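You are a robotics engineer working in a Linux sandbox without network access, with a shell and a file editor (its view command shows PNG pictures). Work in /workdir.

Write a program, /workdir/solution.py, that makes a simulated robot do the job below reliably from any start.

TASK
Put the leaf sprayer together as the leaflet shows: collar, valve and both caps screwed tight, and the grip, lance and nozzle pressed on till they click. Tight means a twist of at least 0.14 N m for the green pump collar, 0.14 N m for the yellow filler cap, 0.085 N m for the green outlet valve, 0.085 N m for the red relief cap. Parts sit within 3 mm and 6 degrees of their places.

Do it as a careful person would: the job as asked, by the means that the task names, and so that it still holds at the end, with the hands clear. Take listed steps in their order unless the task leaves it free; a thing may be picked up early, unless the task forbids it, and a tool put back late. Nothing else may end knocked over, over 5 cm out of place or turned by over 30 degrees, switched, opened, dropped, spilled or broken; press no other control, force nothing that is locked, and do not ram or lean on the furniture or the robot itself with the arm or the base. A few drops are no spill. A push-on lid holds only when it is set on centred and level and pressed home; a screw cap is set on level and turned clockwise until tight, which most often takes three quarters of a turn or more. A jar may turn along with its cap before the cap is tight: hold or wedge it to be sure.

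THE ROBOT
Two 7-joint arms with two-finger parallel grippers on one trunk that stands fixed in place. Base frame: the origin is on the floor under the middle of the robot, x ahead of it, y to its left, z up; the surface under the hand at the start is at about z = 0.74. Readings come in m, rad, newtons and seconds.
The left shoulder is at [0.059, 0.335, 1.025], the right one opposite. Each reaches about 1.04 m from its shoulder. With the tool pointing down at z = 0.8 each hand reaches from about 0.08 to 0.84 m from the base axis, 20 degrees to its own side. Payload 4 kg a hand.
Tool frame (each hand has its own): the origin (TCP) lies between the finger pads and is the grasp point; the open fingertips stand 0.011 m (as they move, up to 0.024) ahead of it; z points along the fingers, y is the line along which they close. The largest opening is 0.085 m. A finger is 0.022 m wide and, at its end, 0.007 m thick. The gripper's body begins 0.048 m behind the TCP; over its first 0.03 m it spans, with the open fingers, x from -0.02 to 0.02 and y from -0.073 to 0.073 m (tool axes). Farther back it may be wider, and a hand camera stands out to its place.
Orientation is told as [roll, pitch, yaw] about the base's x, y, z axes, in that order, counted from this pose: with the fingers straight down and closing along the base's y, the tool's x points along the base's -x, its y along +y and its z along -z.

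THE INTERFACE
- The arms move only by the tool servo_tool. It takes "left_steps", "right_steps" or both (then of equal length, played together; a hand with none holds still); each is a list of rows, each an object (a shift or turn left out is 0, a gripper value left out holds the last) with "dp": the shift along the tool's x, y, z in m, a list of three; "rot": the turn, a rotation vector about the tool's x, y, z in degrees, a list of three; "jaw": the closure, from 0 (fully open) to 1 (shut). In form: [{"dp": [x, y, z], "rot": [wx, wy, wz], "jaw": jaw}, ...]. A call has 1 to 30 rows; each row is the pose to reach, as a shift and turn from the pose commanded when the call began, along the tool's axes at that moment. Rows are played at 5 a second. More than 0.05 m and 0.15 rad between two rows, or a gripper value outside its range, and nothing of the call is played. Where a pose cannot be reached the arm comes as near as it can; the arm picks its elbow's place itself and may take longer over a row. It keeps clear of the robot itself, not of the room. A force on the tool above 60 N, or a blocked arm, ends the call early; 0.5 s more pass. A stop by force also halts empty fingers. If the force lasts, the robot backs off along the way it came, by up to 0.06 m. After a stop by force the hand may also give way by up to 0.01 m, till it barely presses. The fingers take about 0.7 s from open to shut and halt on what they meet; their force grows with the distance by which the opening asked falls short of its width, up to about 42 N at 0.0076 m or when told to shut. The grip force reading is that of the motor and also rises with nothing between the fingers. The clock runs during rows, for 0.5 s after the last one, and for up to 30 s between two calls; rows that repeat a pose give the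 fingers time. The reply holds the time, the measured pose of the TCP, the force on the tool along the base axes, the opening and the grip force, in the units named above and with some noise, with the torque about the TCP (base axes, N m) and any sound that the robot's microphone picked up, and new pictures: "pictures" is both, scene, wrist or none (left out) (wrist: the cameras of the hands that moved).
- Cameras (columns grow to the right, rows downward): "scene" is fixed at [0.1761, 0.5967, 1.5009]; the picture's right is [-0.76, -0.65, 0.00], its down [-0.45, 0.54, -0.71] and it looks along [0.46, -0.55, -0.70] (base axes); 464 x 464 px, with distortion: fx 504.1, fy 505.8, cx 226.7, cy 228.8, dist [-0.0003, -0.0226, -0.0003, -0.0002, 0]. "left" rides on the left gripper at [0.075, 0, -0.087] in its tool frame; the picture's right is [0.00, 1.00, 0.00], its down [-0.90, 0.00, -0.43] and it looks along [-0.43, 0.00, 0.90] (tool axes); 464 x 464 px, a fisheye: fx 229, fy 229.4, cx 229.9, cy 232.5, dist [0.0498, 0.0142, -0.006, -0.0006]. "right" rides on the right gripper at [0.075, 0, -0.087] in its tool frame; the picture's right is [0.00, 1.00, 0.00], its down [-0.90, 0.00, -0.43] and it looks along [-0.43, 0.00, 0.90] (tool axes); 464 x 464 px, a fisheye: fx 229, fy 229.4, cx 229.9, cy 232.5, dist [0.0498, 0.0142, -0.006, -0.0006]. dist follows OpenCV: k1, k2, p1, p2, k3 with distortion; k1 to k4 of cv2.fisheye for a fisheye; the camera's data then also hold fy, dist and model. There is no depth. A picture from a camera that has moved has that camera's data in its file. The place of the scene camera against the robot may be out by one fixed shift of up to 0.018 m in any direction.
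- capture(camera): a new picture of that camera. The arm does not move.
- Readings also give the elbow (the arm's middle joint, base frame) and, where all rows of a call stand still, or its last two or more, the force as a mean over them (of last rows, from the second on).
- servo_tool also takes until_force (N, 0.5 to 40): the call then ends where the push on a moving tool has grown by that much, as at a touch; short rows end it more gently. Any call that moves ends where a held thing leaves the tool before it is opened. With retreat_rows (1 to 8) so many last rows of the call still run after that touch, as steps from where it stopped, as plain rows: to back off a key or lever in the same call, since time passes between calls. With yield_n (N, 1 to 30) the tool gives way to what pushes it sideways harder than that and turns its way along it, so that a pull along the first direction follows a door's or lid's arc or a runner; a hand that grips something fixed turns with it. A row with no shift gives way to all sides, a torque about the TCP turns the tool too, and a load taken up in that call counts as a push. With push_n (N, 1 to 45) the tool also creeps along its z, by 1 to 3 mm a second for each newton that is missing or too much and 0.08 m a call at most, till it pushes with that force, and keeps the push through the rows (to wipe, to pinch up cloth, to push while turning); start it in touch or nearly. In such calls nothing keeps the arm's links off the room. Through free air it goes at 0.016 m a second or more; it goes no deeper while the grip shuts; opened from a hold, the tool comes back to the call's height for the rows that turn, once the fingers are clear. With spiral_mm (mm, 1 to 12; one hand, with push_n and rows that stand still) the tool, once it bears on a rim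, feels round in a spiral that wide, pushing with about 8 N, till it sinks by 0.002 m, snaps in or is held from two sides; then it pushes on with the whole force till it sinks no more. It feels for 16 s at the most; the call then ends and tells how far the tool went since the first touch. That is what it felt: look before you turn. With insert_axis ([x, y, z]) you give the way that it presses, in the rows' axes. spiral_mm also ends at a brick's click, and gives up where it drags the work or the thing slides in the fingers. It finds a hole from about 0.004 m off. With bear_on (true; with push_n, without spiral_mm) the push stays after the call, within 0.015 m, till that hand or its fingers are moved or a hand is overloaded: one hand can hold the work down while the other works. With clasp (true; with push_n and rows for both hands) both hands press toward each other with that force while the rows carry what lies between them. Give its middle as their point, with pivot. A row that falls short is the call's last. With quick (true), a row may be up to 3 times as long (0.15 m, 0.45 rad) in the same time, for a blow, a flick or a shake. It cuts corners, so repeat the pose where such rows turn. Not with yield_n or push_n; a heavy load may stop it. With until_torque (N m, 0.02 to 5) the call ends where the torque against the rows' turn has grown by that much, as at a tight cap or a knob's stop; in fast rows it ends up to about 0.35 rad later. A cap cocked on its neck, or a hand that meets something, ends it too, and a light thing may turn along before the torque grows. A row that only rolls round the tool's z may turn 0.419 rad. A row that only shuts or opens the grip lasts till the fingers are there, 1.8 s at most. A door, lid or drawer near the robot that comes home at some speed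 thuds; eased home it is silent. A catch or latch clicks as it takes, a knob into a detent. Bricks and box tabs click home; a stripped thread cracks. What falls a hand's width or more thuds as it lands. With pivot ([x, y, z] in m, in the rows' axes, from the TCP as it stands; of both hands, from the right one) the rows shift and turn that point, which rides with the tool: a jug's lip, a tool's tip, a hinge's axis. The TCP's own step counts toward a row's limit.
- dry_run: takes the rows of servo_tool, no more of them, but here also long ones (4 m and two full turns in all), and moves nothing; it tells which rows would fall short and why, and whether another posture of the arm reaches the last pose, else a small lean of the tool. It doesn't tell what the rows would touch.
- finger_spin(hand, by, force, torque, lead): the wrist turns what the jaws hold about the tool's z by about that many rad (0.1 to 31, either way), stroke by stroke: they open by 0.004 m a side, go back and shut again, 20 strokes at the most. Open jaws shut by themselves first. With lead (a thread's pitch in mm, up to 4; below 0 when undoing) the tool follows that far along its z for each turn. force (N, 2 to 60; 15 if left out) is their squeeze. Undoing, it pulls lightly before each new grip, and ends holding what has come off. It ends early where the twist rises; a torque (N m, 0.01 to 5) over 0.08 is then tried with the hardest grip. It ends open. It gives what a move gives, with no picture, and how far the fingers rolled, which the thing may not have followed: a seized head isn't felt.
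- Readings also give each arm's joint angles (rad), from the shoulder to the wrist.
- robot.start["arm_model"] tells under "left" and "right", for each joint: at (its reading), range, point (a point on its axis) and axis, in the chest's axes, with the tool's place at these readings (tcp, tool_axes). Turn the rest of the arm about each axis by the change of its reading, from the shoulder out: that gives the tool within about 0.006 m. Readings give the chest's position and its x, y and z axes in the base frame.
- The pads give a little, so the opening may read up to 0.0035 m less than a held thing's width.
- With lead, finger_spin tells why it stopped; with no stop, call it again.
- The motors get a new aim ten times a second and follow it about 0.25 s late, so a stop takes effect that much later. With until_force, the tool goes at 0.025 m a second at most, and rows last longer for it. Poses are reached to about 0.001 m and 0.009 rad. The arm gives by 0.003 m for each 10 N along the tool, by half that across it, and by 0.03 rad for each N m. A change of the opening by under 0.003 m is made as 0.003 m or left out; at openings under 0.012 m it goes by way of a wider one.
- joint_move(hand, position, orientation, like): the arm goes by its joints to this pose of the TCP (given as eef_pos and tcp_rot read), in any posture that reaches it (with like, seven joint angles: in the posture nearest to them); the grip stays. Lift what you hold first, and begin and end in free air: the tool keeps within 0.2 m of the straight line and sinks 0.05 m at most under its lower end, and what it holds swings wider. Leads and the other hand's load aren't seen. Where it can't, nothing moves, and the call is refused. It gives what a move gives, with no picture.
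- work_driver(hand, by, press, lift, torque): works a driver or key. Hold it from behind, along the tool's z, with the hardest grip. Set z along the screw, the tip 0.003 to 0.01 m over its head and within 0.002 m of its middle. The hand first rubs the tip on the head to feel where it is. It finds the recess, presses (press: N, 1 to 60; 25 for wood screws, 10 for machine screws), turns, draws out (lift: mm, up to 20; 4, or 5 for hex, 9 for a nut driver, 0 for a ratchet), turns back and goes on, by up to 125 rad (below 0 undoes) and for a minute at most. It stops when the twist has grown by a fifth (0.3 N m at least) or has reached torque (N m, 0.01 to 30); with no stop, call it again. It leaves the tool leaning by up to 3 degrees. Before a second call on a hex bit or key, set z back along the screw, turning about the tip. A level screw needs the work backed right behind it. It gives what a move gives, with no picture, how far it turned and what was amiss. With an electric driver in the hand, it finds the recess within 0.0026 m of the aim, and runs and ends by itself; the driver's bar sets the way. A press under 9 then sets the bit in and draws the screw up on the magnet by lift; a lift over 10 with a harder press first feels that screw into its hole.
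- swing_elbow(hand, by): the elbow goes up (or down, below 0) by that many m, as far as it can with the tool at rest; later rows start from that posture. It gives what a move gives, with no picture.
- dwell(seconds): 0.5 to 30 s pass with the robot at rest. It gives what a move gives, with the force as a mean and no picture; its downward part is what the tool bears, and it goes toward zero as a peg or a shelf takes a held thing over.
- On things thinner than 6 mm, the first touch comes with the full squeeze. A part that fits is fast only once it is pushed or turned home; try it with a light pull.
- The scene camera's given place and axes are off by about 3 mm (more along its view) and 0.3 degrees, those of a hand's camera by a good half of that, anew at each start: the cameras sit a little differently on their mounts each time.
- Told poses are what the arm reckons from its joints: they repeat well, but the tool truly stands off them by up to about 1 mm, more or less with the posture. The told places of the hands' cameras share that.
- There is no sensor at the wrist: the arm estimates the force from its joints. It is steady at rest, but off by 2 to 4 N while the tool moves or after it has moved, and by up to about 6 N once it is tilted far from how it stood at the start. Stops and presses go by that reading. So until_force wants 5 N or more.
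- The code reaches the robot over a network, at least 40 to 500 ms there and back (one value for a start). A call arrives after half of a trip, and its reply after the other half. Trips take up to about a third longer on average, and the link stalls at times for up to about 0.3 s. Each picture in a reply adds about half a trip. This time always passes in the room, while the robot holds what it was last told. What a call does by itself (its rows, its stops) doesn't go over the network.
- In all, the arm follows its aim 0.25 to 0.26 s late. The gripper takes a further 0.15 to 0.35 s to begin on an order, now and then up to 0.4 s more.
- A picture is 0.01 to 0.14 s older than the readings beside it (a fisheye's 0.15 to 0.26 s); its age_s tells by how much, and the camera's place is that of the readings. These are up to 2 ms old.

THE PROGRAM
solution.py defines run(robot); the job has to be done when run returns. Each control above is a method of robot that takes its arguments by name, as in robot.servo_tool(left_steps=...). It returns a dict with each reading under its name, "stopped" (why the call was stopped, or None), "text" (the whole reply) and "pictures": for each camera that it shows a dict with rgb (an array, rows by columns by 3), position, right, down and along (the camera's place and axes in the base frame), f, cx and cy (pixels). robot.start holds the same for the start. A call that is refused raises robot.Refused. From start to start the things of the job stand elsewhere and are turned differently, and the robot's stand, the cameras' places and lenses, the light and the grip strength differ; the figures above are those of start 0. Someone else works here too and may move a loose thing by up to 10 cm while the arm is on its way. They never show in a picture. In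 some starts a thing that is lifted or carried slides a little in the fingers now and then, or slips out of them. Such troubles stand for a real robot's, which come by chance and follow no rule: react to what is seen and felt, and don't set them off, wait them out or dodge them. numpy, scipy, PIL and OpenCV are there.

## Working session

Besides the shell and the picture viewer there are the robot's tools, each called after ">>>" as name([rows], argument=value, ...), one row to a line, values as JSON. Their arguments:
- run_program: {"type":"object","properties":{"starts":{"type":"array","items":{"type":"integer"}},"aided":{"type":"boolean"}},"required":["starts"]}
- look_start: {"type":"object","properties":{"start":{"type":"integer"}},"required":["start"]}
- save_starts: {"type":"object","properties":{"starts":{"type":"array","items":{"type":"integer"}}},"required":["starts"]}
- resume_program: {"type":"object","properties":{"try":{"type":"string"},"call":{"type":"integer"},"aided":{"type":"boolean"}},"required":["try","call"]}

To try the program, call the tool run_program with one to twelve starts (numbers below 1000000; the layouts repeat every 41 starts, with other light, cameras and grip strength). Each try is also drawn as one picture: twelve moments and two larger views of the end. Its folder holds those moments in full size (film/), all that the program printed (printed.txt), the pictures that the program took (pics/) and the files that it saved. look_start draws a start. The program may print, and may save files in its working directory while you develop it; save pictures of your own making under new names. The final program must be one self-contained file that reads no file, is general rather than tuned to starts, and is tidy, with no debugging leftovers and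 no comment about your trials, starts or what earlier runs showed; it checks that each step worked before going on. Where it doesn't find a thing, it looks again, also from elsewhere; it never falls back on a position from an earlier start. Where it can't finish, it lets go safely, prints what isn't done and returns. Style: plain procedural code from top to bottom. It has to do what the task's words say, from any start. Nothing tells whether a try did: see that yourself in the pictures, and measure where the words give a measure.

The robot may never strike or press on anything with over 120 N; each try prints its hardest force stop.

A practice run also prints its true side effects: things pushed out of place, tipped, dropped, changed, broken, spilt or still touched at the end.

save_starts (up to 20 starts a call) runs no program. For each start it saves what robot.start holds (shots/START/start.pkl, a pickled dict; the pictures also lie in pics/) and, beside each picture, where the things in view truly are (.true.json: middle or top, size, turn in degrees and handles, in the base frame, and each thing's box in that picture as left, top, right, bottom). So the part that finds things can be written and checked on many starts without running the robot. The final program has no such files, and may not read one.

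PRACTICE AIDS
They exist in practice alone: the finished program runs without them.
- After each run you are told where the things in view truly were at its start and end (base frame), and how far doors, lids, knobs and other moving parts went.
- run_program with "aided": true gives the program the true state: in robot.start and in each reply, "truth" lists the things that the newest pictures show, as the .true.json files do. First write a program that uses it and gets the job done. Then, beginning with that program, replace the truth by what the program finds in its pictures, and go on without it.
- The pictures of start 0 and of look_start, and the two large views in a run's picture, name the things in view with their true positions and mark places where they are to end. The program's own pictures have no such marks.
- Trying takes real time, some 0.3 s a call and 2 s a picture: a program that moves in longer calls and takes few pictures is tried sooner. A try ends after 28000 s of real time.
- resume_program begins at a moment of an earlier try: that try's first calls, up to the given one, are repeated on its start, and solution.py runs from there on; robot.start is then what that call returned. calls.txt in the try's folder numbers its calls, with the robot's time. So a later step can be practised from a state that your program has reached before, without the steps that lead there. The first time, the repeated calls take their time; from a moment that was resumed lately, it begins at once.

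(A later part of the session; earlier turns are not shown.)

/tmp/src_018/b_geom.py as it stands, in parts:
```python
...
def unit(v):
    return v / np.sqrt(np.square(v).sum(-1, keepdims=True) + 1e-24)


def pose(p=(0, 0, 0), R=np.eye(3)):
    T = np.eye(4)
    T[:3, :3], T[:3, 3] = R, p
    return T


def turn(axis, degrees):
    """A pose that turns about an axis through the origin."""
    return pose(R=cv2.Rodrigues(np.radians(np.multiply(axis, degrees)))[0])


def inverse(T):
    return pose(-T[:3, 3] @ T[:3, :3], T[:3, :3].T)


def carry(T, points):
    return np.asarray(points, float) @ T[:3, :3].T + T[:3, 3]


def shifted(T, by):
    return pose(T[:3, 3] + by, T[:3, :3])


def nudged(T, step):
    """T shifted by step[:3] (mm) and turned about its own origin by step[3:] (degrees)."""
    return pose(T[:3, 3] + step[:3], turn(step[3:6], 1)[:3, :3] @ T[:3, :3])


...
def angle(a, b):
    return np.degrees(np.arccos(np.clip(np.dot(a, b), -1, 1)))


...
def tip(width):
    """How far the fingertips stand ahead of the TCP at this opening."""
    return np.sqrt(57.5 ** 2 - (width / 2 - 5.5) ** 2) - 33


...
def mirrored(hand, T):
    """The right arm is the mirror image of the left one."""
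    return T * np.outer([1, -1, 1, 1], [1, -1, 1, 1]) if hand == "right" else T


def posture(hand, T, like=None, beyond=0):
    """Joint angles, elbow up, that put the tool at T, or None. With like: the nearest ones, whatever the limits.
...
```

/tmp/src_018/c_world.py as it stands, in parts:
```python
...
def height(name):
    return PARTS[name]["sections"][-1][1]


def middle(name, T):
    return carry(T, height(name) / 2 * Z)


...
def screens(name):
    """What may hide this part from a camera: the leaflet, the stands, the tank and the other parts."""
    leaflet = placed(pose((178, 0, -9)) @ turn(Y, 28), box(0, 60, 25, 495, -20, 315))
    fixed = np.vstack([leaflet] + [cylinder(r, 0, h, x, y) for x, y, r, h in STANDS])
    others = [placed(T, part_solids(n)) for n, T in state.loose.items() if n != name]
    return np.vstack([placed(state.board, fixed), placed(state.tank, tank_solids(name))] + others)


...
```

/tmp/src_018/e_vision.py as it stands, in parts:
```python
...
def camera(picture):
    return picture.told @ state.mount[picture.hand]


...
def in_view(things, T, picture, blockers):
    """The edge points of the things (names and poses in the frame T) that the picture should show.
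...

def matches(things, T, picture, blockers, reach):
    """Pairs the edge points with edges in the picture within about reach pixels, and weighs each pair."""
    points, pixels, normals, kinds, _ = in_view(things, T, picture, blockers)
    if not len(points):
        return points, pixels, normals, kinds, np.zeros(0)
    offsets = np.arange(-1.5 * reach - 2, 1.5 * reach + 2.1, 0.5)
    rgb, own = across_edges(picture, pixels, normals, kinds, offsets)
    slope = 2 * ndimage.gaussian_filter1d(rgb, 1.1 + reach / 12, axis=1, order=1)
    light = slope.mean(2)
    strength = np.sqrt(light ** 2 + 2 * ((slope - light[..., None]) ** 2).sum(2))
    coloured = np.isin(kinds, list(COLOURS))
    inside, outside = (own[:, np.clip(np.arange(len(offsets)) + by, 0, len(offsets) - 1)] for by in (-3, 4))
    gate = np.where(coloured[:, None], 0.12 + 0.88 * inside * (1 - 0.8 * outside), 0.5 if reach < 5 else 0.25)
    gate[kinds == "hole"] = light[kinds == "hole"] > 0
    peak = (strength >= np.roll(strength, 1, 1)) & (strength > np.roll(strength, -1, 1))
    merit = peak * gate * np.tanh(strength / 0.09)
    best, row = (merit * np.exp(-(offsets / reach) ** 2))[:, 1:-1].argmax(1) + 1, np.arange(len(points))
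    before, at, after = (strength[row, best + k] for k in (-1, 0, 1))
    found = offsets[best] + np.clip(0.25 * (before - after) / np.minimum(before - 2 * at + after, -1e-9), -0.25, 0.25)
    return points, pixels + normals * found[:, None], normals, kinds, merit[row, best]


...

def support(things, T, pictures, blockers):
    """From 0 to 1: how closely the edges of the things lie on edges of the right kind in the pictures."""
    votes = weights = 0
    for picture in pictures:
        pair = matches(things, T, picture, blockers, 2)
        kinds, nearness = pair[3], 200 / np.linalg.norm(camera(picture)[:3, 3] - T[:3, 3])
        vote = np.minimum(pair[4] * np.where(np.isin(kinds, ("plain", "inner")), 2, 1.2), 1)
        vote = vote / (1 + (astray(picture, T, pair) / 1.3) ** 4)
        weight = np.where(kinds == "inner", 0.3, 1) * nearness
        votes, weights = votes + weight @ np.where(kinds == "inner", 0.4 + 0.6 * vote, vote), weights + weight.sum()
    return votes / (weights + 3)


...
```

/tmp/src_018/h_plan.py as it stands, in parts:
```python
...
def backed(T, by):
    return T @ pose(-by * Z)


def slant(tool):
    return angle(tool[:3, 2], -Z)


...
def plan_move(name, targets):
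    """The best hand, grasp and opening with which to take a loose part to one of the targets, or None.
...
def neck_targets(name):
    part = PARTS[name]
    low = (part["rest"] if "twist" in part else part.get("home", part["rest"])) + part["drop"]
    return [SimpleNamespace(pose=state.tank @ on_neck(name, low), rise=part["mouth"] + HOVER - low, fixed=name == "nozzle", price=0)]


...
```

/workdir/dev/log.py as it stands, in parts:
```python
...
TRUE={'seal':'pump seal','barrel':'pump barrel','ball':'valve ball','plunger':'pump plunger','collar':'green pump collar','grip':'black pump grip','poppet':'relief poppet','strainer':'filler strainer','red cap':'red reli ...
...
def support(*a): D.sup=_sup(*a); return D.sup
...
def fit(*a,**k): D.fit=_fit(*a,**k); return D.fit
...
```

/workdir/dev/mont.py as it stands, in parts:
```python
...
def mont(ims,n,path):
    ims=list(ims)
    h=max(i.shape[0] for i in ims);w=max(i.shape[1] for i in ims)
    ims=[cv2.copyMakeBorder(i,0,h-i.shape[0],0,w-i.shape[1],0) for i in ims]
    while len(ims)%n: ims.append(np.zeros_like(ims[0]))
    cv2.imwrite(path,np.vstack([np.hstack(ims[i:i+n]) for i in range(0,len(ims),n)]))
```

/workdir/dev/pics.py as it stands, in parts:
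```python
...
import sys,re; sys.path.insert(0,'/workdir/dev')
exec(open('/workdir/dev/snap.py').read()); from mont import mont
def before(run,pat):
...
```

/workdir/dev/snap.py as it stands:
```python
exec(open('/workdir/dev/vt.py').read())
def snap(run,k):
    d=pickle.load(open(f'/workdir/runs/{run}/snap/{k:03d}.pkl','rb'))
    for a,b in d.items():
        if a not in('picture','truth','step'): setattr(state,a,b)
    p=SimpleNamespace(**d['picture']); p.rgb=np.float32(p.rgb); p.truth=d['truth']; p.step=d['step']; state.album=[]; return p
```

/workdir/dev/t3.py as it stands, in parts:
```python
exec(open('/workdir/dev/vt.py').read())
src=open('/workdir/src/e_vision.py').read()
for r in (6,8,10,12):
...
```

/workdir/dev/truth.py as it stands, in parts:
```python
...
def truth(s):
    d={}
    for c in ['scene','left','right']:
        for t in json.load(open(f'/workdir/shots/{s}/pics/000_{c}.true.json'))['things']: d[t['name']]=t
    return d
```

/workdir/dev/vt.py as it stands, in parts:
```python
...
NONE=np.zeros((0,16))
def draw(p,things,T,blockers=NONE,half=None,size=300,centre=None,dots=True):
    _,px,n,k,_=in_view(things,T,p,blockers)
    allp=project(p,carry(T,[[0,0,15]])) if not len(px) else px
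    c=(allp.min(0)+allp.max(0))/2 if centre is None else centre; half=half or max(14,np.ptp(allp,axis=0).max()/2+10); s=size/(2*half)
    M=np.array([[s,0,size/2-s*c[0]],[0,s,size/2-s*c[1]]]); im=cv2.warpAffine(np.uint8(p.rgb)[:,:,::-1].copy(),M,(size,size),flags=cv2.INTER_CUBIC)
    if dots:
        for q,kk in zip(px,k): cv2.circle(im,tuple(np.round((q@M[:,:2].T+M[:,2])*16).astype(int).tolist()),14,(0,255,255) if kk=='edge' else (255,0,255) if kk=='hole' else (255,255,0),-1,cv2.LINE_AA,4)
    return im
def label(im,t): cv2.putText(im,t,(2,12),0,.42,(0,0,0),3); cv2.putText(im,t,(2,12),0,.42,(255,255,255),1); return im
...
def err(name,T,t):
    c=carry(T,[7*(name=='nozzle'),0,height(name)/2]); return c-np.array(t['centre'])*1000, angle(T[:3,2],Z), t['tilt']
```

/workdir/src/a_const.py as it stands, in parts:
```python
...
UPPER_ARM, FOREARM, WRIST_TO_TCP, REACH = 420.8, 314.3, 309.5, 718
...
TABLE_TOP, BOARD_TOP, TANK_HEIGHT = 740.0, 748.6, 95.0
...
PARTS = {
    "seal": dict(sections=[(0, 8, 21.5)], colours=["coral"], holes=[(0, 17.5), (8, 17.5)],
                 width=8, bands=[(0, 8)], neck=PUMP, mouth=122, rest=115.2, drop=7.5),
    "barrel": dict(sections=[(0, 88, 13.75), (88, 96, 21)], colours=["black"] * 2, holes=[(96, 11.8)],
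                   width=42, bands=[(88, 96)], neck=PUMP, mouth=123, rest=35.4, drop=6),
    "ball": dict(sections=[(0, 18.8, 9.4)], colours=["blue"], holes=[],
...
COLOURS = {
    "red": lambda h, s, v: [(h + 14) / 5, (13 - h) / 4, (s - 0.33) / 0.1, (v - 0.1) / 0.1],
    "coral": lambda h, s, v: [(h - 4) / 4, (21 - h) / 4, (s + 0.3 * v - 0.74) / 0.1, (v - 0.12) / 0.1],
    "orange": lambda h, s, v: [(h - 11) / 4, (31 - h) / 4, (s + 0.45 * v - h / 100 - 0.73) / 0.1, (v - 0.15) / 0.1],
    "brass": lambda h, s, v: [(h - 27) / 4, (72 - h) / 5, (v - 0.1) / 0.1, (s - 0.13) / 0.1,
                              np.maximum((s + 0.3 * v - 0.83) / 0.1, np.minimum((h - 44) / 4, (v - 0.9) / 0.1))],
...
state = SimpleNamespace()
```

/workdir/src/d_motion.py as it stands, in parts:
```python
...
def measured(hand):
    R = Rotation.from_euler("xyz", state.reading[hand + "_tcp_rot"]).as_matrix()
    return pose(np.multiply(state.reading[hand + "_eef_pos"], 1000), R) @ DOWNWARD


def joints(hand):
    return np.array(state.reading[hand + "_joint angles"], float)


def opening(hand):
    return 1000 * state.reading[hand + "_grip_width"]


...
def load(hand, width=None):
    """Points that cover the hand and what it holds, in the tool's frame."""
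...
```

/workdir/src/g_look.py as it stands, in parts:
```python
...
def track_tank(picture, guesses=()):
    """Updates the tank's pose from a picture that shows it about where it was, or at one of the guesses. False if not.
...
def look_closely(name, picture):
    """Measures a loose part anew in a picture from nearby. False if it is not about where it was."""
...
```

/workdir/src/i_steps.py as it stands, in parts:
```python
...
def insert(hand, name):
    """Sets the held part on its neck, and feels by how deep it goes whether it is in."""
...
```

```bash
cd /workdir; cat > /tmp/a.py <<'E'
import sys; sys.path.insert(0,'/workdir/dev')
exec(open('/workdir/dev/snap.py').read())
np.set_printoptions(suppress=True,precision=2,linewidth=170)
W=[]
for f in sorted(glob.glob('runs/019*/snap/[0-9]*.pkl')):
    d=pickle.load(open(f,'rb')); state.reading=d['reading']; h=d['picture']['hand']; T=mirrored(h,measured(h))
    W.append((*carry(T,-WRIST_TO_TCP*Z),slant(T),*joints(h),f[5:].replace('/snap','')))
W.sort(key=lambda w:np.hypot(w[0]-60,w[1]+330))
for w in W[:12]: print(np.array(w[:4]).round(),np.array(w[4:11]),w[11])
print()
W.sort(key=lambda w:w[0] if w[1]<150 else 999)
for w in W[:10]: print(np.array(w[:4]).round(),np.array(w[4:11]),w[11])
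d=pickle.load(open('runs/019_start9/snap/step_red cap_3.pkl','rb'))
for a,b in d.items(): setattr(state,a,b)
pl=plan_move('red cap',neck_targets('red cap')); T=backed(state.loose['red cap']@pl.grasp,45); print(pl.hand,T,carry(T,-WRIST_TO_TCP*Z),posture(pl.hand,T), state.reading['right_elbow'],joints('right'))
print('reached',carry(shifted(T,(138.5-(T[2,3]-BOARD_TOP))*Z),-WRIST_TO_TCP*Z))
E
python /tmp/a.py; grep -n "#52[345]" runs/019_start12/log.txt | cut -c1-200; grep -c . runs/019_start9/stops.txt; grep -h "fell short\|short of\|clear of" runs/0*/stops.txt | sort | uniq -c | head
```

```text
[ 172. -286. 1017.   45.] [1.41 1.11 0.04 1.12 1.   0.8  1.33] 019_start18/138.pkl
[ 235. -331. 1089.   26.] [ 1.28  1.17 -0.09  0.74  0.56  1.31  0.73] 019_start10/071.pkl
[ 240. -345. 1054.   38.] [ 1.26  1.27 -0.17  0.63  0.68  1.69  0.84] 019_start29/062.pkl
[ 252. -276.  910.   66.] [ 1.41  1.34  0.36  1.02  0.56  1.54 -2.35] 019_start12/060.pkl
[ 266. -330. 1021.   45.] [ 1.24  1.28 -0.09  0.7   0.63  1.75  0.73] 019_start10/068.pkl
[ 270. -302. 1028.   42.] [ 1.15  1.22 -0.29  0.88  0.76  1.68  0.61] 019_start12/139.pkl
[ 294. -275. 1239.    0.] [ 1.08  0.96 -0.37  0.75  0.3   1.47 -0.99] 019_start1/177.pkl
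[ 303. -267. 1238.    0.] [ 1.04  0.95 -0.41  0.79  0.33  1.46 -0.29] 019_start1/162.pkl
[ 305. -260. 1102.   23.] [ 0.93  1.1  -0.62  1.01  1.02  1.19  1.47] 019_start29/065.pkl
[ 258. -164.  875.   90.] [ 1.11  1.25 -0.13  1.45  1.46  1.76  0.41] 019_start1/068.pkl
[ 319. -265. 1239.    0.] [ 0.99  0.98 -0.54  0.74  0.44  1.49  0.74] 019_start1/147.pkl
[ 169.  -84. 1048.   39.] [ 0.92  0.87 -0.6   1.91  1.46  1.12  0.59] 019_start29/116.pkl

[ 169.  -82. 1049.   39.] [ 0.92  0.86 -0.59  1.92  1.46  1.11  0.59] 019_start29/118.pkl
[ 169.  -84. 1048.   39.] [ 0.92  0.87 -0.6   1.91  1.46  1.12  0.59] 019_start29/116.pkl
[ 172. -286. 1017.   45.] [1.41 1.11 0.04 1.12 1.   0.8  1.33] 019_start18/138.pkl
[ 186.  -12. 1042.   39.] [1.38 0.72 0.23 2.15 1.78 0.43 0.41] 019_start29/121.pkl
[ 235. -331. 1089.   26.] [ 1.28  1.17 -0.09  0.74  0.56  1.31  0.73] 019_start10/071.pkl
[ 240. -345. 1054.   38.] [ 1.26  1.27 -0.17  0.63  0.68  1.69  0.84] 019_start29/062.pkl
[ 244.   20. 1080.   28.] [ 0.75  0.65 -0.39  2.13  1.31  0.74  0.69] 019_start29/123.pkl
[ 252. -276.  910.   66.] [ 1.41  1.34  0.36  1.02  0.56  1.54 -2.35] 019_start12/060.pkl
[ 258. -164.  875.   90.] [ 1.11  1.25 -0.13  1.45  1.46  1.76  0.41] 019_start1/068.pkl
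[ 266. -330. 1021.   45.] [ 1.24  1.28 -0.09  0.7   0.63  1.75  0.73] 019_start10/068.pkl
left [[  -0.66   -0.06    0.75  386.15]
 [  -0.04    1.      0.05 -278.4 ]
 [  -0.75    0.     -0.66  796.36]
 [   0.      0.      0.      1.  ]] [ 153.37 -292.45  999.84] [1.42 1.15 0.   1.1  1.01 1.09 1.07] [0.224, -0.4041, 1.4051] [-0.39  0.44  0.16  1.45 -0.07  1.26  0.56]
reached [ 153.37 -292.45 1090.58]
892:1073.3  #523 servo r 4  p [-198.   129.1   59.3] sl 16 yaw -124.2 F [ 1.1  0.9 -2.3] Tz 0.04 w 18.0 q [ 0.8  0.   0.6 -1. ]  
894:1078.1  #524 servo r 27  p [-276.1  272.   315. ] sl 73 yaw -107.0 F [3.7 0.5 0. ] Tz -0.34 w 18.0 q [ 1.1  0.6  1.4 -1.7]  
895:1079.2  #525 servo r 1  p [-276.   271.7  314.8] sl 73 yaw -107.0 F [ 3.6  0.2 -0.7] Tz -0.31 w 18.0 q [ 1.1  0.6  1.4 -1.7]  
147
```

```bash
cd /workdir; cat > dev/events.py <<'E'
"""Replays logged looks: yields (run, kind, picture, album) with the state as it was."""
import sys,re; sys.path.insert(0,'/workdir/dev')
exec(open('/workdir/dev/snap.py').read()); from mont import mont
np.set_printoptions(suppress=True,precision=1,linewidth=190)
@functools.lru_cache(40)
def pic(run,k):
    d=pickle.load(open(f'/workdir/runs/{run}/snap/{k:03d}.pkl','rb')); p=SimpleNamespace(**d['picture']); p.rgb=np.float32(p.rgb); return p
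def events(pattern,kinds):
    for f in sorted(glob.glob(f'/workdir/runs/{pattern}/log.txt')):
        run=f.split('/')[-2]; album=[]; k=0; survey=True; fresh=False
        for l in open(f):
            m=re.search(r'picture (\d+)',l)
            if m:
                k=int(m[1])
                if survey and k>2: album.append(k)
            elif 'MOUNT' in l: survey=False
            elif '> search_round' in l: album=[]
            elif '> set_down' in l: fresh=True
            elif 'search_parts' in l and not survey: album.append(k)
            kind=l.split()[1] if len(l.split())>1 else ''
            if kind=='look_closely' and fresh: album=[]; fresh=False
            if kind in kinds:
                p=snap(run,k); state.album=[pic(run,j) for j in album]; p.line=l.strip(); p.k=k; p.run=run[4:]; yield p
            if kind=='look_closely': album.append(k)
def ttank(p):
    t=p.truth.get('sprayer tank')
    return t and pose([t['centre'][0]*1000,t['centre'][1]*1000,BOARD_TOP])@turn(Z,t['yaw']+90)@pose((0,25.5,0))
E
cat > /tmp/a.py <<'E'
exec(open('/workdir/dev/events.py').read())
rows=[]
for p in events('019*',['look_in_hand']):
    h=p.hand; n,H=state.held[h]; t=p.truth.get(TRUE[n]); K=ttank(p)
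    if not t or K is None or t['tilt']>2 or n in('valve','ball'): continue
    tool=measured(h); th={n:np.eye(4)}; contact=tool@pose((tip(opening(h))-6)*Z); T=tool@H
    K0=state.tank; track_tank(p); neck=(*PARTS[n]['neck'],110); te=carry(state.tank,neck)-carry(K,neck)
    eye=camera(p)[:3,3]; los=unit(middle(n,T)-eye); y=tool[:3,1]; R=np.c_[np.cross(y,los),y,los]; LOS=pose(contact[:3,3],R)
    V=pose(contact[:3,3],np.c_[unit(np.cross(y,Z)),y,unit(np.cross(np.cross(y,Z),y))])
    res={'none':T,'near':fit(th,T,[p],NONE,[.6,.5,.15,.3,.6,1],contact,(3,2,1.5)),
      'vert':fit(th,T,[p],NONE,[.3,.5,1,.3,.3,1],V,(3,2,1.5)),
      'vert2':fit(th,T,[p],NONE,[.15,.5,1,.2,.2,1],V,(3,2,1.5)),
      'los':fit(th,T,[p],NONE,[1,1,3,.3,.3,1],LOS,(3,2,1.5))}
    d=R.T@(middle(n,res['los'])-middle(n,T))
    rows.append((p.run,n,{k:tool_e for k,U in res.items() for tool_e in [V[:3,:3].T@(carry(U,[7*(n=='nozzle'),0,height(n)/2])-np.array(t['centre'])*1000-te*[1,1,0])]},d,[support(th,res[k],[p],NONE) for k in('near','los')],slant(tool)))
pickle.dump(rows,open('/tmp/rows.pkl','wb'))
np.set_printoptions(precision=2)
for k in rows[0][2]:
    e=np.array([r[2][k] for r in rows]); print(k,len(e),'mean',e.mean(0),'rms',np.sqrt((e**2).mean(0)),'lat95',np.percentile(np.hypot(e[:,0],e[:,1]),[50,90,97]))
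for n in PARTS:
    r=[x for x in rows if x[1]==n]
    if r: d=np.array([x[3] for x in r]); print(n,len(r),'d',np.median(d,0),d.std(0),'sup',np.median([x[4] for x in r],0),np.min([x[4] for x in r],0),'none',np.median([x[2]['none'] for x in r],0),'near',np.median([x[2]['near'] for x in r],0))
E
time python /tmp/a.py
```

```text
none 145 mean [-0.03  0.31 -0.48] rms [0.97 0.86 1.07] lat95 [1.04 1.85 2.29]
near 145 mean [ 0.11  0.23 -0.51] rms [0.93 0.69 1.03] lat95 [0.91 1.74 2.2 ]
vert 145 mean [ 0.04  0.24 -0.51] rms [0.91 0.68 1.06] lat95 [0.87 1.7  2.11]
vert2 145 mean [ 0.    0.24 -0.49] rms [0.94 0.68 1.1 ] lat95 [0.88 1.73 2.23]
los 145 mean [ 0.43  0.11 -1.27] rms [0.94 0.77 1.69] lat95 [0.95 1.95 2.29]
seal 10 d [ 0.02 -1.19  2.07] [0.31 0.38 0.66] sup [0.8  0.64] [0.75 0.58] none [-0.09 -0.42 -1.35] near [ 0.46 -0.53 -1.37]
barrel 12 d [ 0.02 -0.15  1.03] [0.67 0.29 1.29] sup [0.57 0.54] [0.29 0.33] none [-0.12  0.46  0.02] near [-0.34  0.3  -0.28]
plunger 12 d [-0.04 -0.32  0.17] [0.29 0.36 0.34] sup [0.81 0.81] [0.77 0.77] none [-0.2   0.36 -0.38] near [-0.06  0.21 -0.37]
collar 12 d [0.02 0.21 0.83] [0.29 0.32 0.47] sup [0.7  0.71] [0.61 0.62] none [-0.08 -0.08 -0.18] near [-0.    0.07 -0.2 ]
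grip 12 d [-0.41 -0.07  0.65] [0.37 0.29 0.45] sup [0.66 0.65] [0.51 0.53] none [ 0.21 -0.04 -0.39] near [ 0.41 -0.02 -0.38]
poppet 12 d [-0.12 -0.05  1.83] [0.4  0.33 0.7 ] sup [0.47 0.54] [0.19 0.2 ] none [-0.82 -0.06 -0.81] near [-0.54 -0.18 -0.81]
strainer 12 d [ 0.54 -0.13  2.28] [0.42 0.5  0.89] sup [0.5  0.59] [0.38 0.53] none [-0.04  0.87  0.27] near [-0.47  0.81  0.35]
red cap 12 d [-0.33  0.05  0.69] [0.77 0.47 1.12] sup [0.74 0.78] [0.42 0.42] none [ 0.51  0.6  -0.51] near [ 0.71  0.57 -0.44]
yellow cap 13 d [ 0.15 -0.22  1.35] [0.49 0.48 0.86] sup [0.68 0.79] [0.47 0.64] none [ 0.32  0.85 -0.85] near [ 0.19  0.55 -0.86]
dip tube 10 d [-0.08 -0.29 -0.07] [0.48 0.39 0.6 ] sup [0.44 0.45] [0.37 0.39] none [-0.41  0.85 -0.61] near [-0.3   0.35 -0.6 ]
lance 10 d [-0.06 -0.04  1.11] [0.52 0.4  0.64] sup [0.51 0.53] [0.33 0.34] none [ 0.79 -0.01 -0.51] near [ 0.88 -0.06 -0.55]
filter 9 d [-0.56 -0.29  0.59] [0.63 0.4  0.26] sup [0.64 0.64] [0.25 0.26] none [-0.12  0.68 -0.54] near [ 0.42  0.32 -0.62]
nozzle 9 d [ 0.01 -0.26  1.41] [0.41 0.54 0.68] sup [0.59 0.62] [0.44 0.48] none [ 0.16  0.49 -0.61] near [ 0.14  0.21 -0.54]
real	0m17.921s
user	0m17.804s
sys	0m0.215s
```

```bash
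cd /workdir; cat > /tmp/a.py <<'E'
exec(open('/workdir/dev/events.py').read())
out=[]
for p in events('019*',['look_in_hand']):
    h=p.hand; n,H=state.held[h]; t=p.truth.get(TRUE[n])
    if not t or t['tilt']>2: continue
    tool=measured(h); th={n:np.eye(4)}; contact=tool@pose((tip(opening(h))-6)*Z); T=tool@H
    N=fit(th,T,[p],NONE,[.6,.5,.15,.3,.6,1],contact,(3,2,1.5)); s=support(th,N,[p],NONE)
    if s<.45: out.append((s,n,label(draw(p,th,N,size=256),'%s %s %.2f'%(p.run,n,s))))
out.sort(key=lambda o:o[0]); print(len(out)); mont([o[2] for o in out[:20]],5,'/tmp/m.png')
E
python /tmp/a.py
```

```text
31
```

View /tmp/m.png

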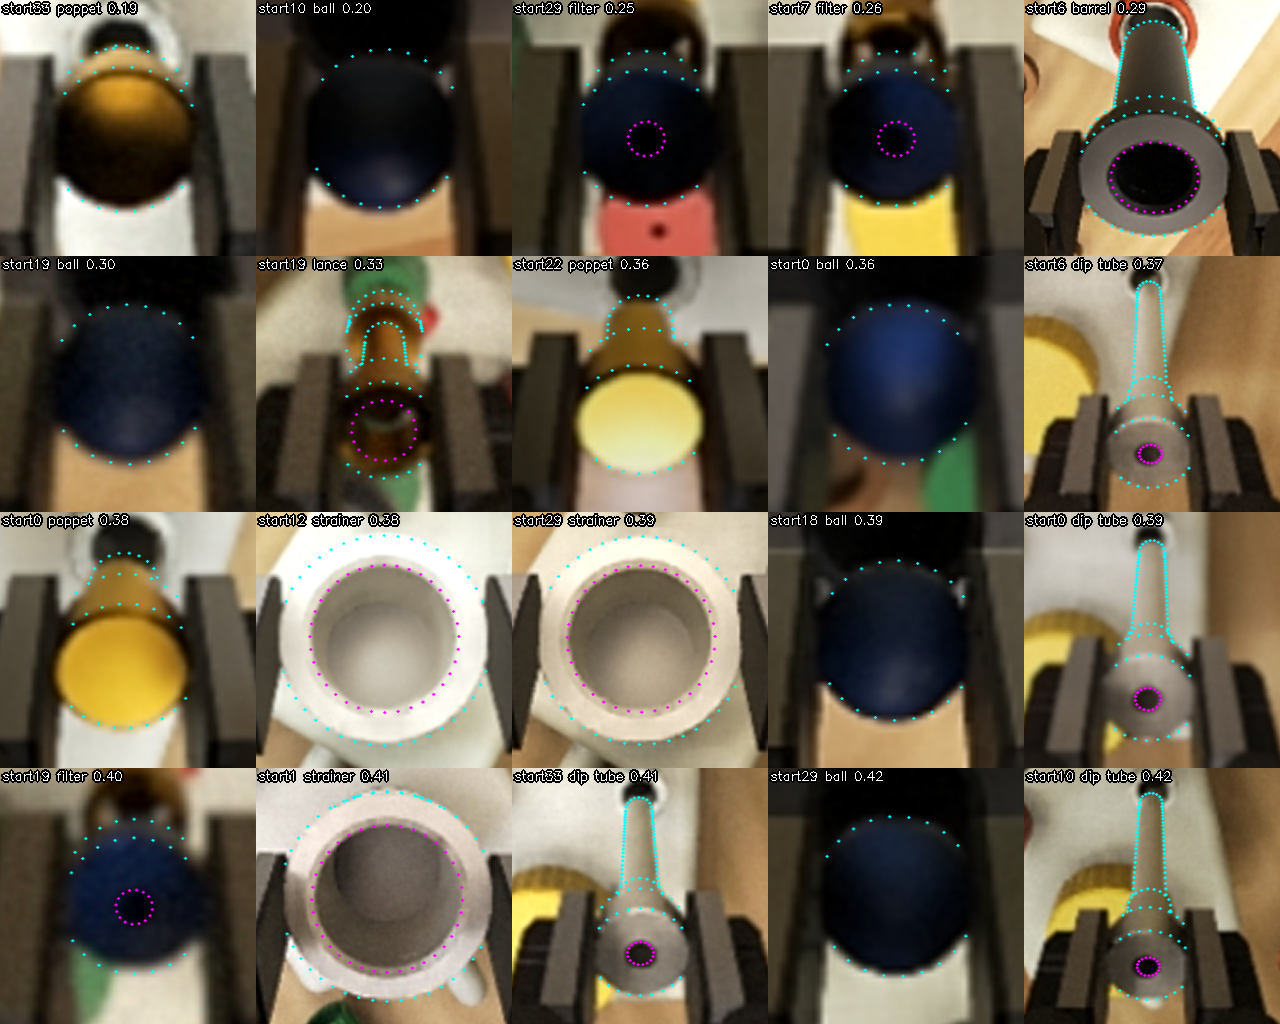

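```bash
cd /workdir; rm -rf /tmp/src_019; cp -r src /tmp/src_019; cat > dev/e_close.py <<'E'
exec(open('/workdir/dev/events.py').read())
if len(sys.argv)>2: exec(open(sys.argv[2]).read())
rows=[]
for p in events(sys.argv[1],['look_closely']):
    n=p.step; t=p.truth.get(TRUE[n])
    if not t: continue
    e0,tl0,tt=err(n,state.loose[n],t)
    if np.linalg.norm(e0)>25: continue
    ok=look_closely(n,p); e,tl,tt=err(n,state.loose[n],t)
    if n=='ball': tl=tt=0
    s=support({n:np.eye(4)},state.loose[n],[p],screens(n))
    size=np.linalg.norm(e)-2.3*(n=='valve')
    rows.append((size,abs(tl-tt),ok,s))
    if not ok or size>2.4 or abs(tl-tt)>3.5: print(p.run,p.k,n,ok,'sup %.2f'%s,e,'tilt %.0f/%d'%(tl,tt),'from',e0,'%.0f'%tl0)
r=np.array(rows,float); print(len(r),'err',np.percentile(r[:,0],[50,80,90,97]).round(2).tolist(),'tilt',np.percentile(r[:,1],[90,97]).round(1).tolist(),'fails',(r[:,2]==0).sum())
E
time python dev/e_close.py '019*'
```

```text
start1 115 dip tube True sup 0.56 [-9.4 -2.3 -0.8] tilt 11/0 from [-0.7 -0.7 -0.4] 0
start1 117 dip tube True sup 0.72 [-21.9  -6.2   0.1] tilt 24/0 from [-9.4 -2.3 -0.8] 11
start1 119 dip tube True sup 0.81 [-22.7  -6.3   1.3] tilt 25/0 from [-21.9  -6.2   0.1] 24
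start10 20 barrel True sup 0.44 [-1.1  3.  -1.2] tilt 86/85 from [-1.6  1.7  0.1] 86
start10 51 grip True sup 0.76 [0.1 2.5 0.1] tilt 0/0 from [-0.8  2.6  0.1] 0
start10 53 poppet True sup 0.66 [ 0.   2.6 -0.4] tilt 0/0 from [-1.1  2.5 -0.4] 0
start10 59 red cap False sup 0.38 [-0.5  0.4  0.7] tilt 90/90 from [-0.5  0.4  0.7] 90
start10 150 lance True sup 0.85 [-0.3  2.5  0.1] tilt 0/0 from [-1.1  2.7  0.1] 0
start12 59 grip True sup 0.77 [-1.4 -1.3 -1.1] tilt 100/90 from [-0.9 -0.4  7.4] 90
start12 60 grip True sup 0.68 [-0.7  0.1 -0.8] tilt 97/90 from [-1.4 -1.3 -1.1] 100
start12 127 dip tube True sup 0.76 [-8.   1.5 -1. ] tilt 8/0 from [ 0.2 -0.6 -0.4] 0
start12 139 dip tube True sup 0.82 [-1.6 -2.5  0.3] tilt 87/87 from [ 0.5 -1.   0.3] 87
start12 142 valve True sup 0.76 [-1.5  1.7  1.6] tilt 90/94 from [-0.   2.1  1.1] 95
start18 141 filter True sup 0.87 [ 0.7  0.4 -1.4] tilt 70/74 from [1.1 1.  0. ] 72
start19 21 barrel True sup 0.52 [-0.4 -0.7 -2.7] tilt 85/85 from [-1.3 -1.5 -1.3] 86
start29 114 valve True sup 0.67 [-5.9  2.1  4.7] tilt 95/105 from [-0.3 -3.  -1. ] 107
start29 116 valve True sup 0.59 [-6.3  2.4  4.7] tilt 95/105 from [-5.9  2.1  4.7] 95
start29 118 valve False sup 0.23 [-13.3   8.4   3.7] tilt 95/110 from [-13.3   8.4   3.7] 95
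start9 62 red cap True sup 0.62 [-1.4 -0.3 -1. ] tilt 94/90 from [-1.  -0.7 -0.2] 90
203 err [1.04, 1.68, 2.1, 5.43] tilt [1.7, 9.8] fails 2
real	0m23.750s
user	0m23.750s
sys	0m0.172s
```

```bash
cd /workdir; python - <<'E'
import re
p='src/e_vision.py'; s=open(p).read()
s=s.replace('''def matches(things, T, picture, blockers, reach):
    """Pairs the edge points with edges in the picture within about reach pixels, and weighs each pair."""
    points, pixels, normals, kinds, _ = in_view(things, T, picture, blockers)
''','''def matches(things, T, picture, blockers, reach, in_colour=True):
    """Pairs the edge points with edges in the picture within about reach pixels, and weighs each pair."""
    points, pixels, normals, kinds, _ = in_view(things, T, picture, blockers)
    kinds[np.isin(kinds, [] if in_colour else list(COLOURS))] = "plain"
''')
s=s.replace('''def support(things, T, pictures, blockers):
    """From 0 to 1: how closely the edges of the things lie on edges of the right kind in the pictures."""
''','''def support(things, T, pictures, blockers, in_colour=True):
    """From 0 to 1: how closely the edges of the things lie on edges (of the right colour) in the pictures."""
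''').replace("pair = matches(things, T, picture, blockers, 2)","pair = matches(things, T, picture, blockers, 2, in_colour)")
open(p,'w').write(s)
E
cat > /tmp/a.py <<'E'
exec(open('/workdir/dev/events.py').read())
rng=np.random.default_rng(0); rows=[]
for p in events('019*',['look_in_hand']):
    h=p.hand; n,H=state.held[h]; t=p.truth.get(TRUE[n])
    if not t or t['tilt']>2 and n!='ball' or np.linalg.norm(err(n,measured(h)@H,t)[0])>2.5+2*(n=='valve') or angle((measured(h)@H)[:3,2],Z)>2: continue
    tool=measured(h); th={n:np.eye(4)}; contact=tool@pose((tip(opening(h))-6)*Z); y=tool[:3,1]
    V=pose(contact[:3,3],np.c_[unit(np.cross(y,Z)),y,unit(np.cross(np.cross(y,Z),y))]); sw=.1 if n=='ball' else 1
    los=unit(contact[:3,3]-camera(p)[:3,3])
    for kind,step in (('none',np.zeros(6)),('down4',np.r_[0,0,4,0,0,0]),('side4',np.r_[4*rng.choice([-1,1]),0,0,0,0,0]),('tilt10',np.r_[0,0,0,0,10*rng.choice([-1,1]),0])):
        T=V@nudged(np.eye(4),step)@inverse(V)@tool@H
        near=fit(th,T,[p],NONE,[.3,.5,1,.3*sw,.3*sw,sw],V,(3,2,1.5)); far=fit(th,T,[p],NONE,[3,1,4,sw,9*sw,3*sw],V,(16,12,9,6,4,3,2,1.5))
        S=lambda U,c:max(support(th,shifted(U,by*los),[p],NONE,c) for by in (0,2))
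        foot=lambda U:np.linalg.norm((U@inverse(tool@H)@np.r_[(tool@H)[:3,3],1])[:2]-(tool@H)[:2,3])
        rows.append((kind,n,p.run,S(near,1),S(far,1),S(near,0),S(far,0),foot(near),foot(far)))
pickle.dump(rows,open('/tmp/rows.pkl','wb'))
E
time python /tmp/a.py; cat > /tmp/b.py <<'E'
import pickle,numpy as np
rows=pickle.load(open('/tmp/rows.pkl','rb')); np.set_printoptions(precision=2,suppress=True,linewidth=150)
for kind in('none','down4','side4','tilt10'):
    a=np.array([r[3:] for r in rows if r[0]==kind]); print(kind,len(a),'near foot err',np.percentile(a[:,4],[50,90]),'far',np.percentile(a[:,5],[50,90]),'blind near sup',np.percentile(a[:,2],[0,5,50]))
    for nm,gain in (('col',a[:,1]-a[:,0]),('blind',a[:,3]-a[:,2]),('mean',(a[:,1]+a[:,3]-a[:,0]-a[:,2])/2),('min',np.minimum(a[:,1]-a[:,0],a[:,3]-a[:,2]))):
        print('  ',nm,'gain',np.percentile(gain,[10,50,90,98,100]),' '.join('m%.2f: %d bad>2.5 %d'%(m,(gain>m).sum(),(np.where(gain>m,a[:,5],a[:,4])>2.5).sum()) for m in(.08,.12,.16,.2)))
E
python /tmp/b.py
```

```text
none 154 near foot err [0.29 0.67] far [1.19 3.76] blind near sup [0.46 0.55 0.71]
   col gain [-0.02  0.01  0.08  0.11  0.3 ] m0.08: 16 bad>2.5 6 m0.12: 3 bad>2.5 2 m0.16: 3 bad>2.5 2 m0.20: 1 bad>2.5 1
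   blind gain [-0.07  0.01  0.06  0.14  0.18] m0.08: 12 bad>2.5 2 m0.12: 6 bad>2.5 2 m0.16: 2 bad>2.5 0 m0.20: 0 bad>2.5 0
   mean gain [-0.05  0.01  0.07  0.12  0.18] m0.08: 11 bad>2.5 2 m0.12: 4 bad>2.5 2 m0.16: 2 bad>2.5 1 m0.20: 0 bad>2.5 0
   min gain [-0.07  0.01  0.05  0.11  0.18] m0.08: 9 bad>2.5 2 m0.12: 2 bad>2.5 1 m0.16: 1 bad>2.5 0 m0.20: 0 bad>2.5 0
down4 154 near foot err [0.29 0.67] far [1.14 3.77] blind near sup [0.12 0.35 0.67]
   col gain [-0.    0.04  0.21  0.4   0.46] m0.08: 51 bad>2.5 11 m0.12: 38 bad>2.5 8 m0.16: 32 bad>2.5 8 m0.20: 20 bad>2.5 5
   blind gain [-0.    0.04  0.21  0.37  0.55] m0.08: 53 bad>2.5 8 m0.12: 37 bad>2.5 7 m0.16: 30 bad>2.5 7 m0.20: 19 bad>2.5 5
   mean gain [-0.01  0.04  0.22  0.39  0.48] m0.08: 50 bad>2.5 8 m0.12: 39 bad>2.5 8 m0.16: 31 bad>2.5 7 m0.20: 18 bad>2.5 5
   min gain [-0.01  0.03  0.2   0.34  0.41] m0.08: 47 bad>2.5 8 m0.12: 35 bad>2.5 7 m0.16: 27 bad>2.5 7 m0.20: 17 bad>2.5 5
side4 154 near foot err [3.84 4.01] far [1.31 4.36] blind near sup [0.04 0.11 0.42]
   col gain [0.02 0.25 0.52 0.61 0.85] m0.08: 127 bad>2.5 43 m0.12: 124 bad>2.5 45 m0.16: 114 bad>2.5 52 m0.20: 103 bad>2.5 61
   blind gain [0.01 0.28 0.52 0.66 0.8 ] m0.08: 129 bad>2.5 41 m0.12: 117 bad>2.5 47 m0.16: 110 bad>2.5 53 m0.20: 102 bad>2.5 59
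   mean gain [0.01 0.28 0.54 0.62 0.82] m0.08: 129 bad>2.5 41 m0.12: 122 bad>2.5 46 m0.16: 113 bad>2.5 52 m0.20: 102 bad>2.5 59
   min gain [0.   0.24 0.49 0.6  0.8 ] m0.08: 125 bad>2.5 44 m0.12: 116 bad>2.5 48 m0.16: 108 bad>2.5 54 m0.20: 97 bad>2.5 64
tilt10 154 near foot err [ 3.72 16.79] far [1.45 6.52] blind near sup [0.19 0.33 0.48]
   col gain [0.01 0.22 0.44 0.56 0.66] m0.08: 118 bad>2.5 50 m0.12: 105 bad>2.5 55 m0.16: 96 bad>2.5 56 m0.20: 83 bad>2.5 62
   blind gain [-0.01  0.22  0.41  0.49  0.58] m0.08: 117 bad>2.5 47 m0.12: 108 bad>2.5 53 m0.16: 95 bad>2.5 56 m0.20: 82 bad>2.5 64
   mean gain [0.01 0.22 0.42 0.51 0.61] m0.08: 116 bad>2.5 47 m0.12: 109 bad>2.5 53 m0.16: 96 bad>2.5 56 m0.20: 84 bad>2.5 60
   min gain [-0.01  0.19  0.4   0.49  0.58] m0.08: 113 bad>2.5 50 m0.12: 102 bad>2.5 55 m0.16: 87 bad>2.5 58 m0.20: 73 bad>2.5 67
real	0m21.376s
user	0m21.404s
sys	0m0.136s
```

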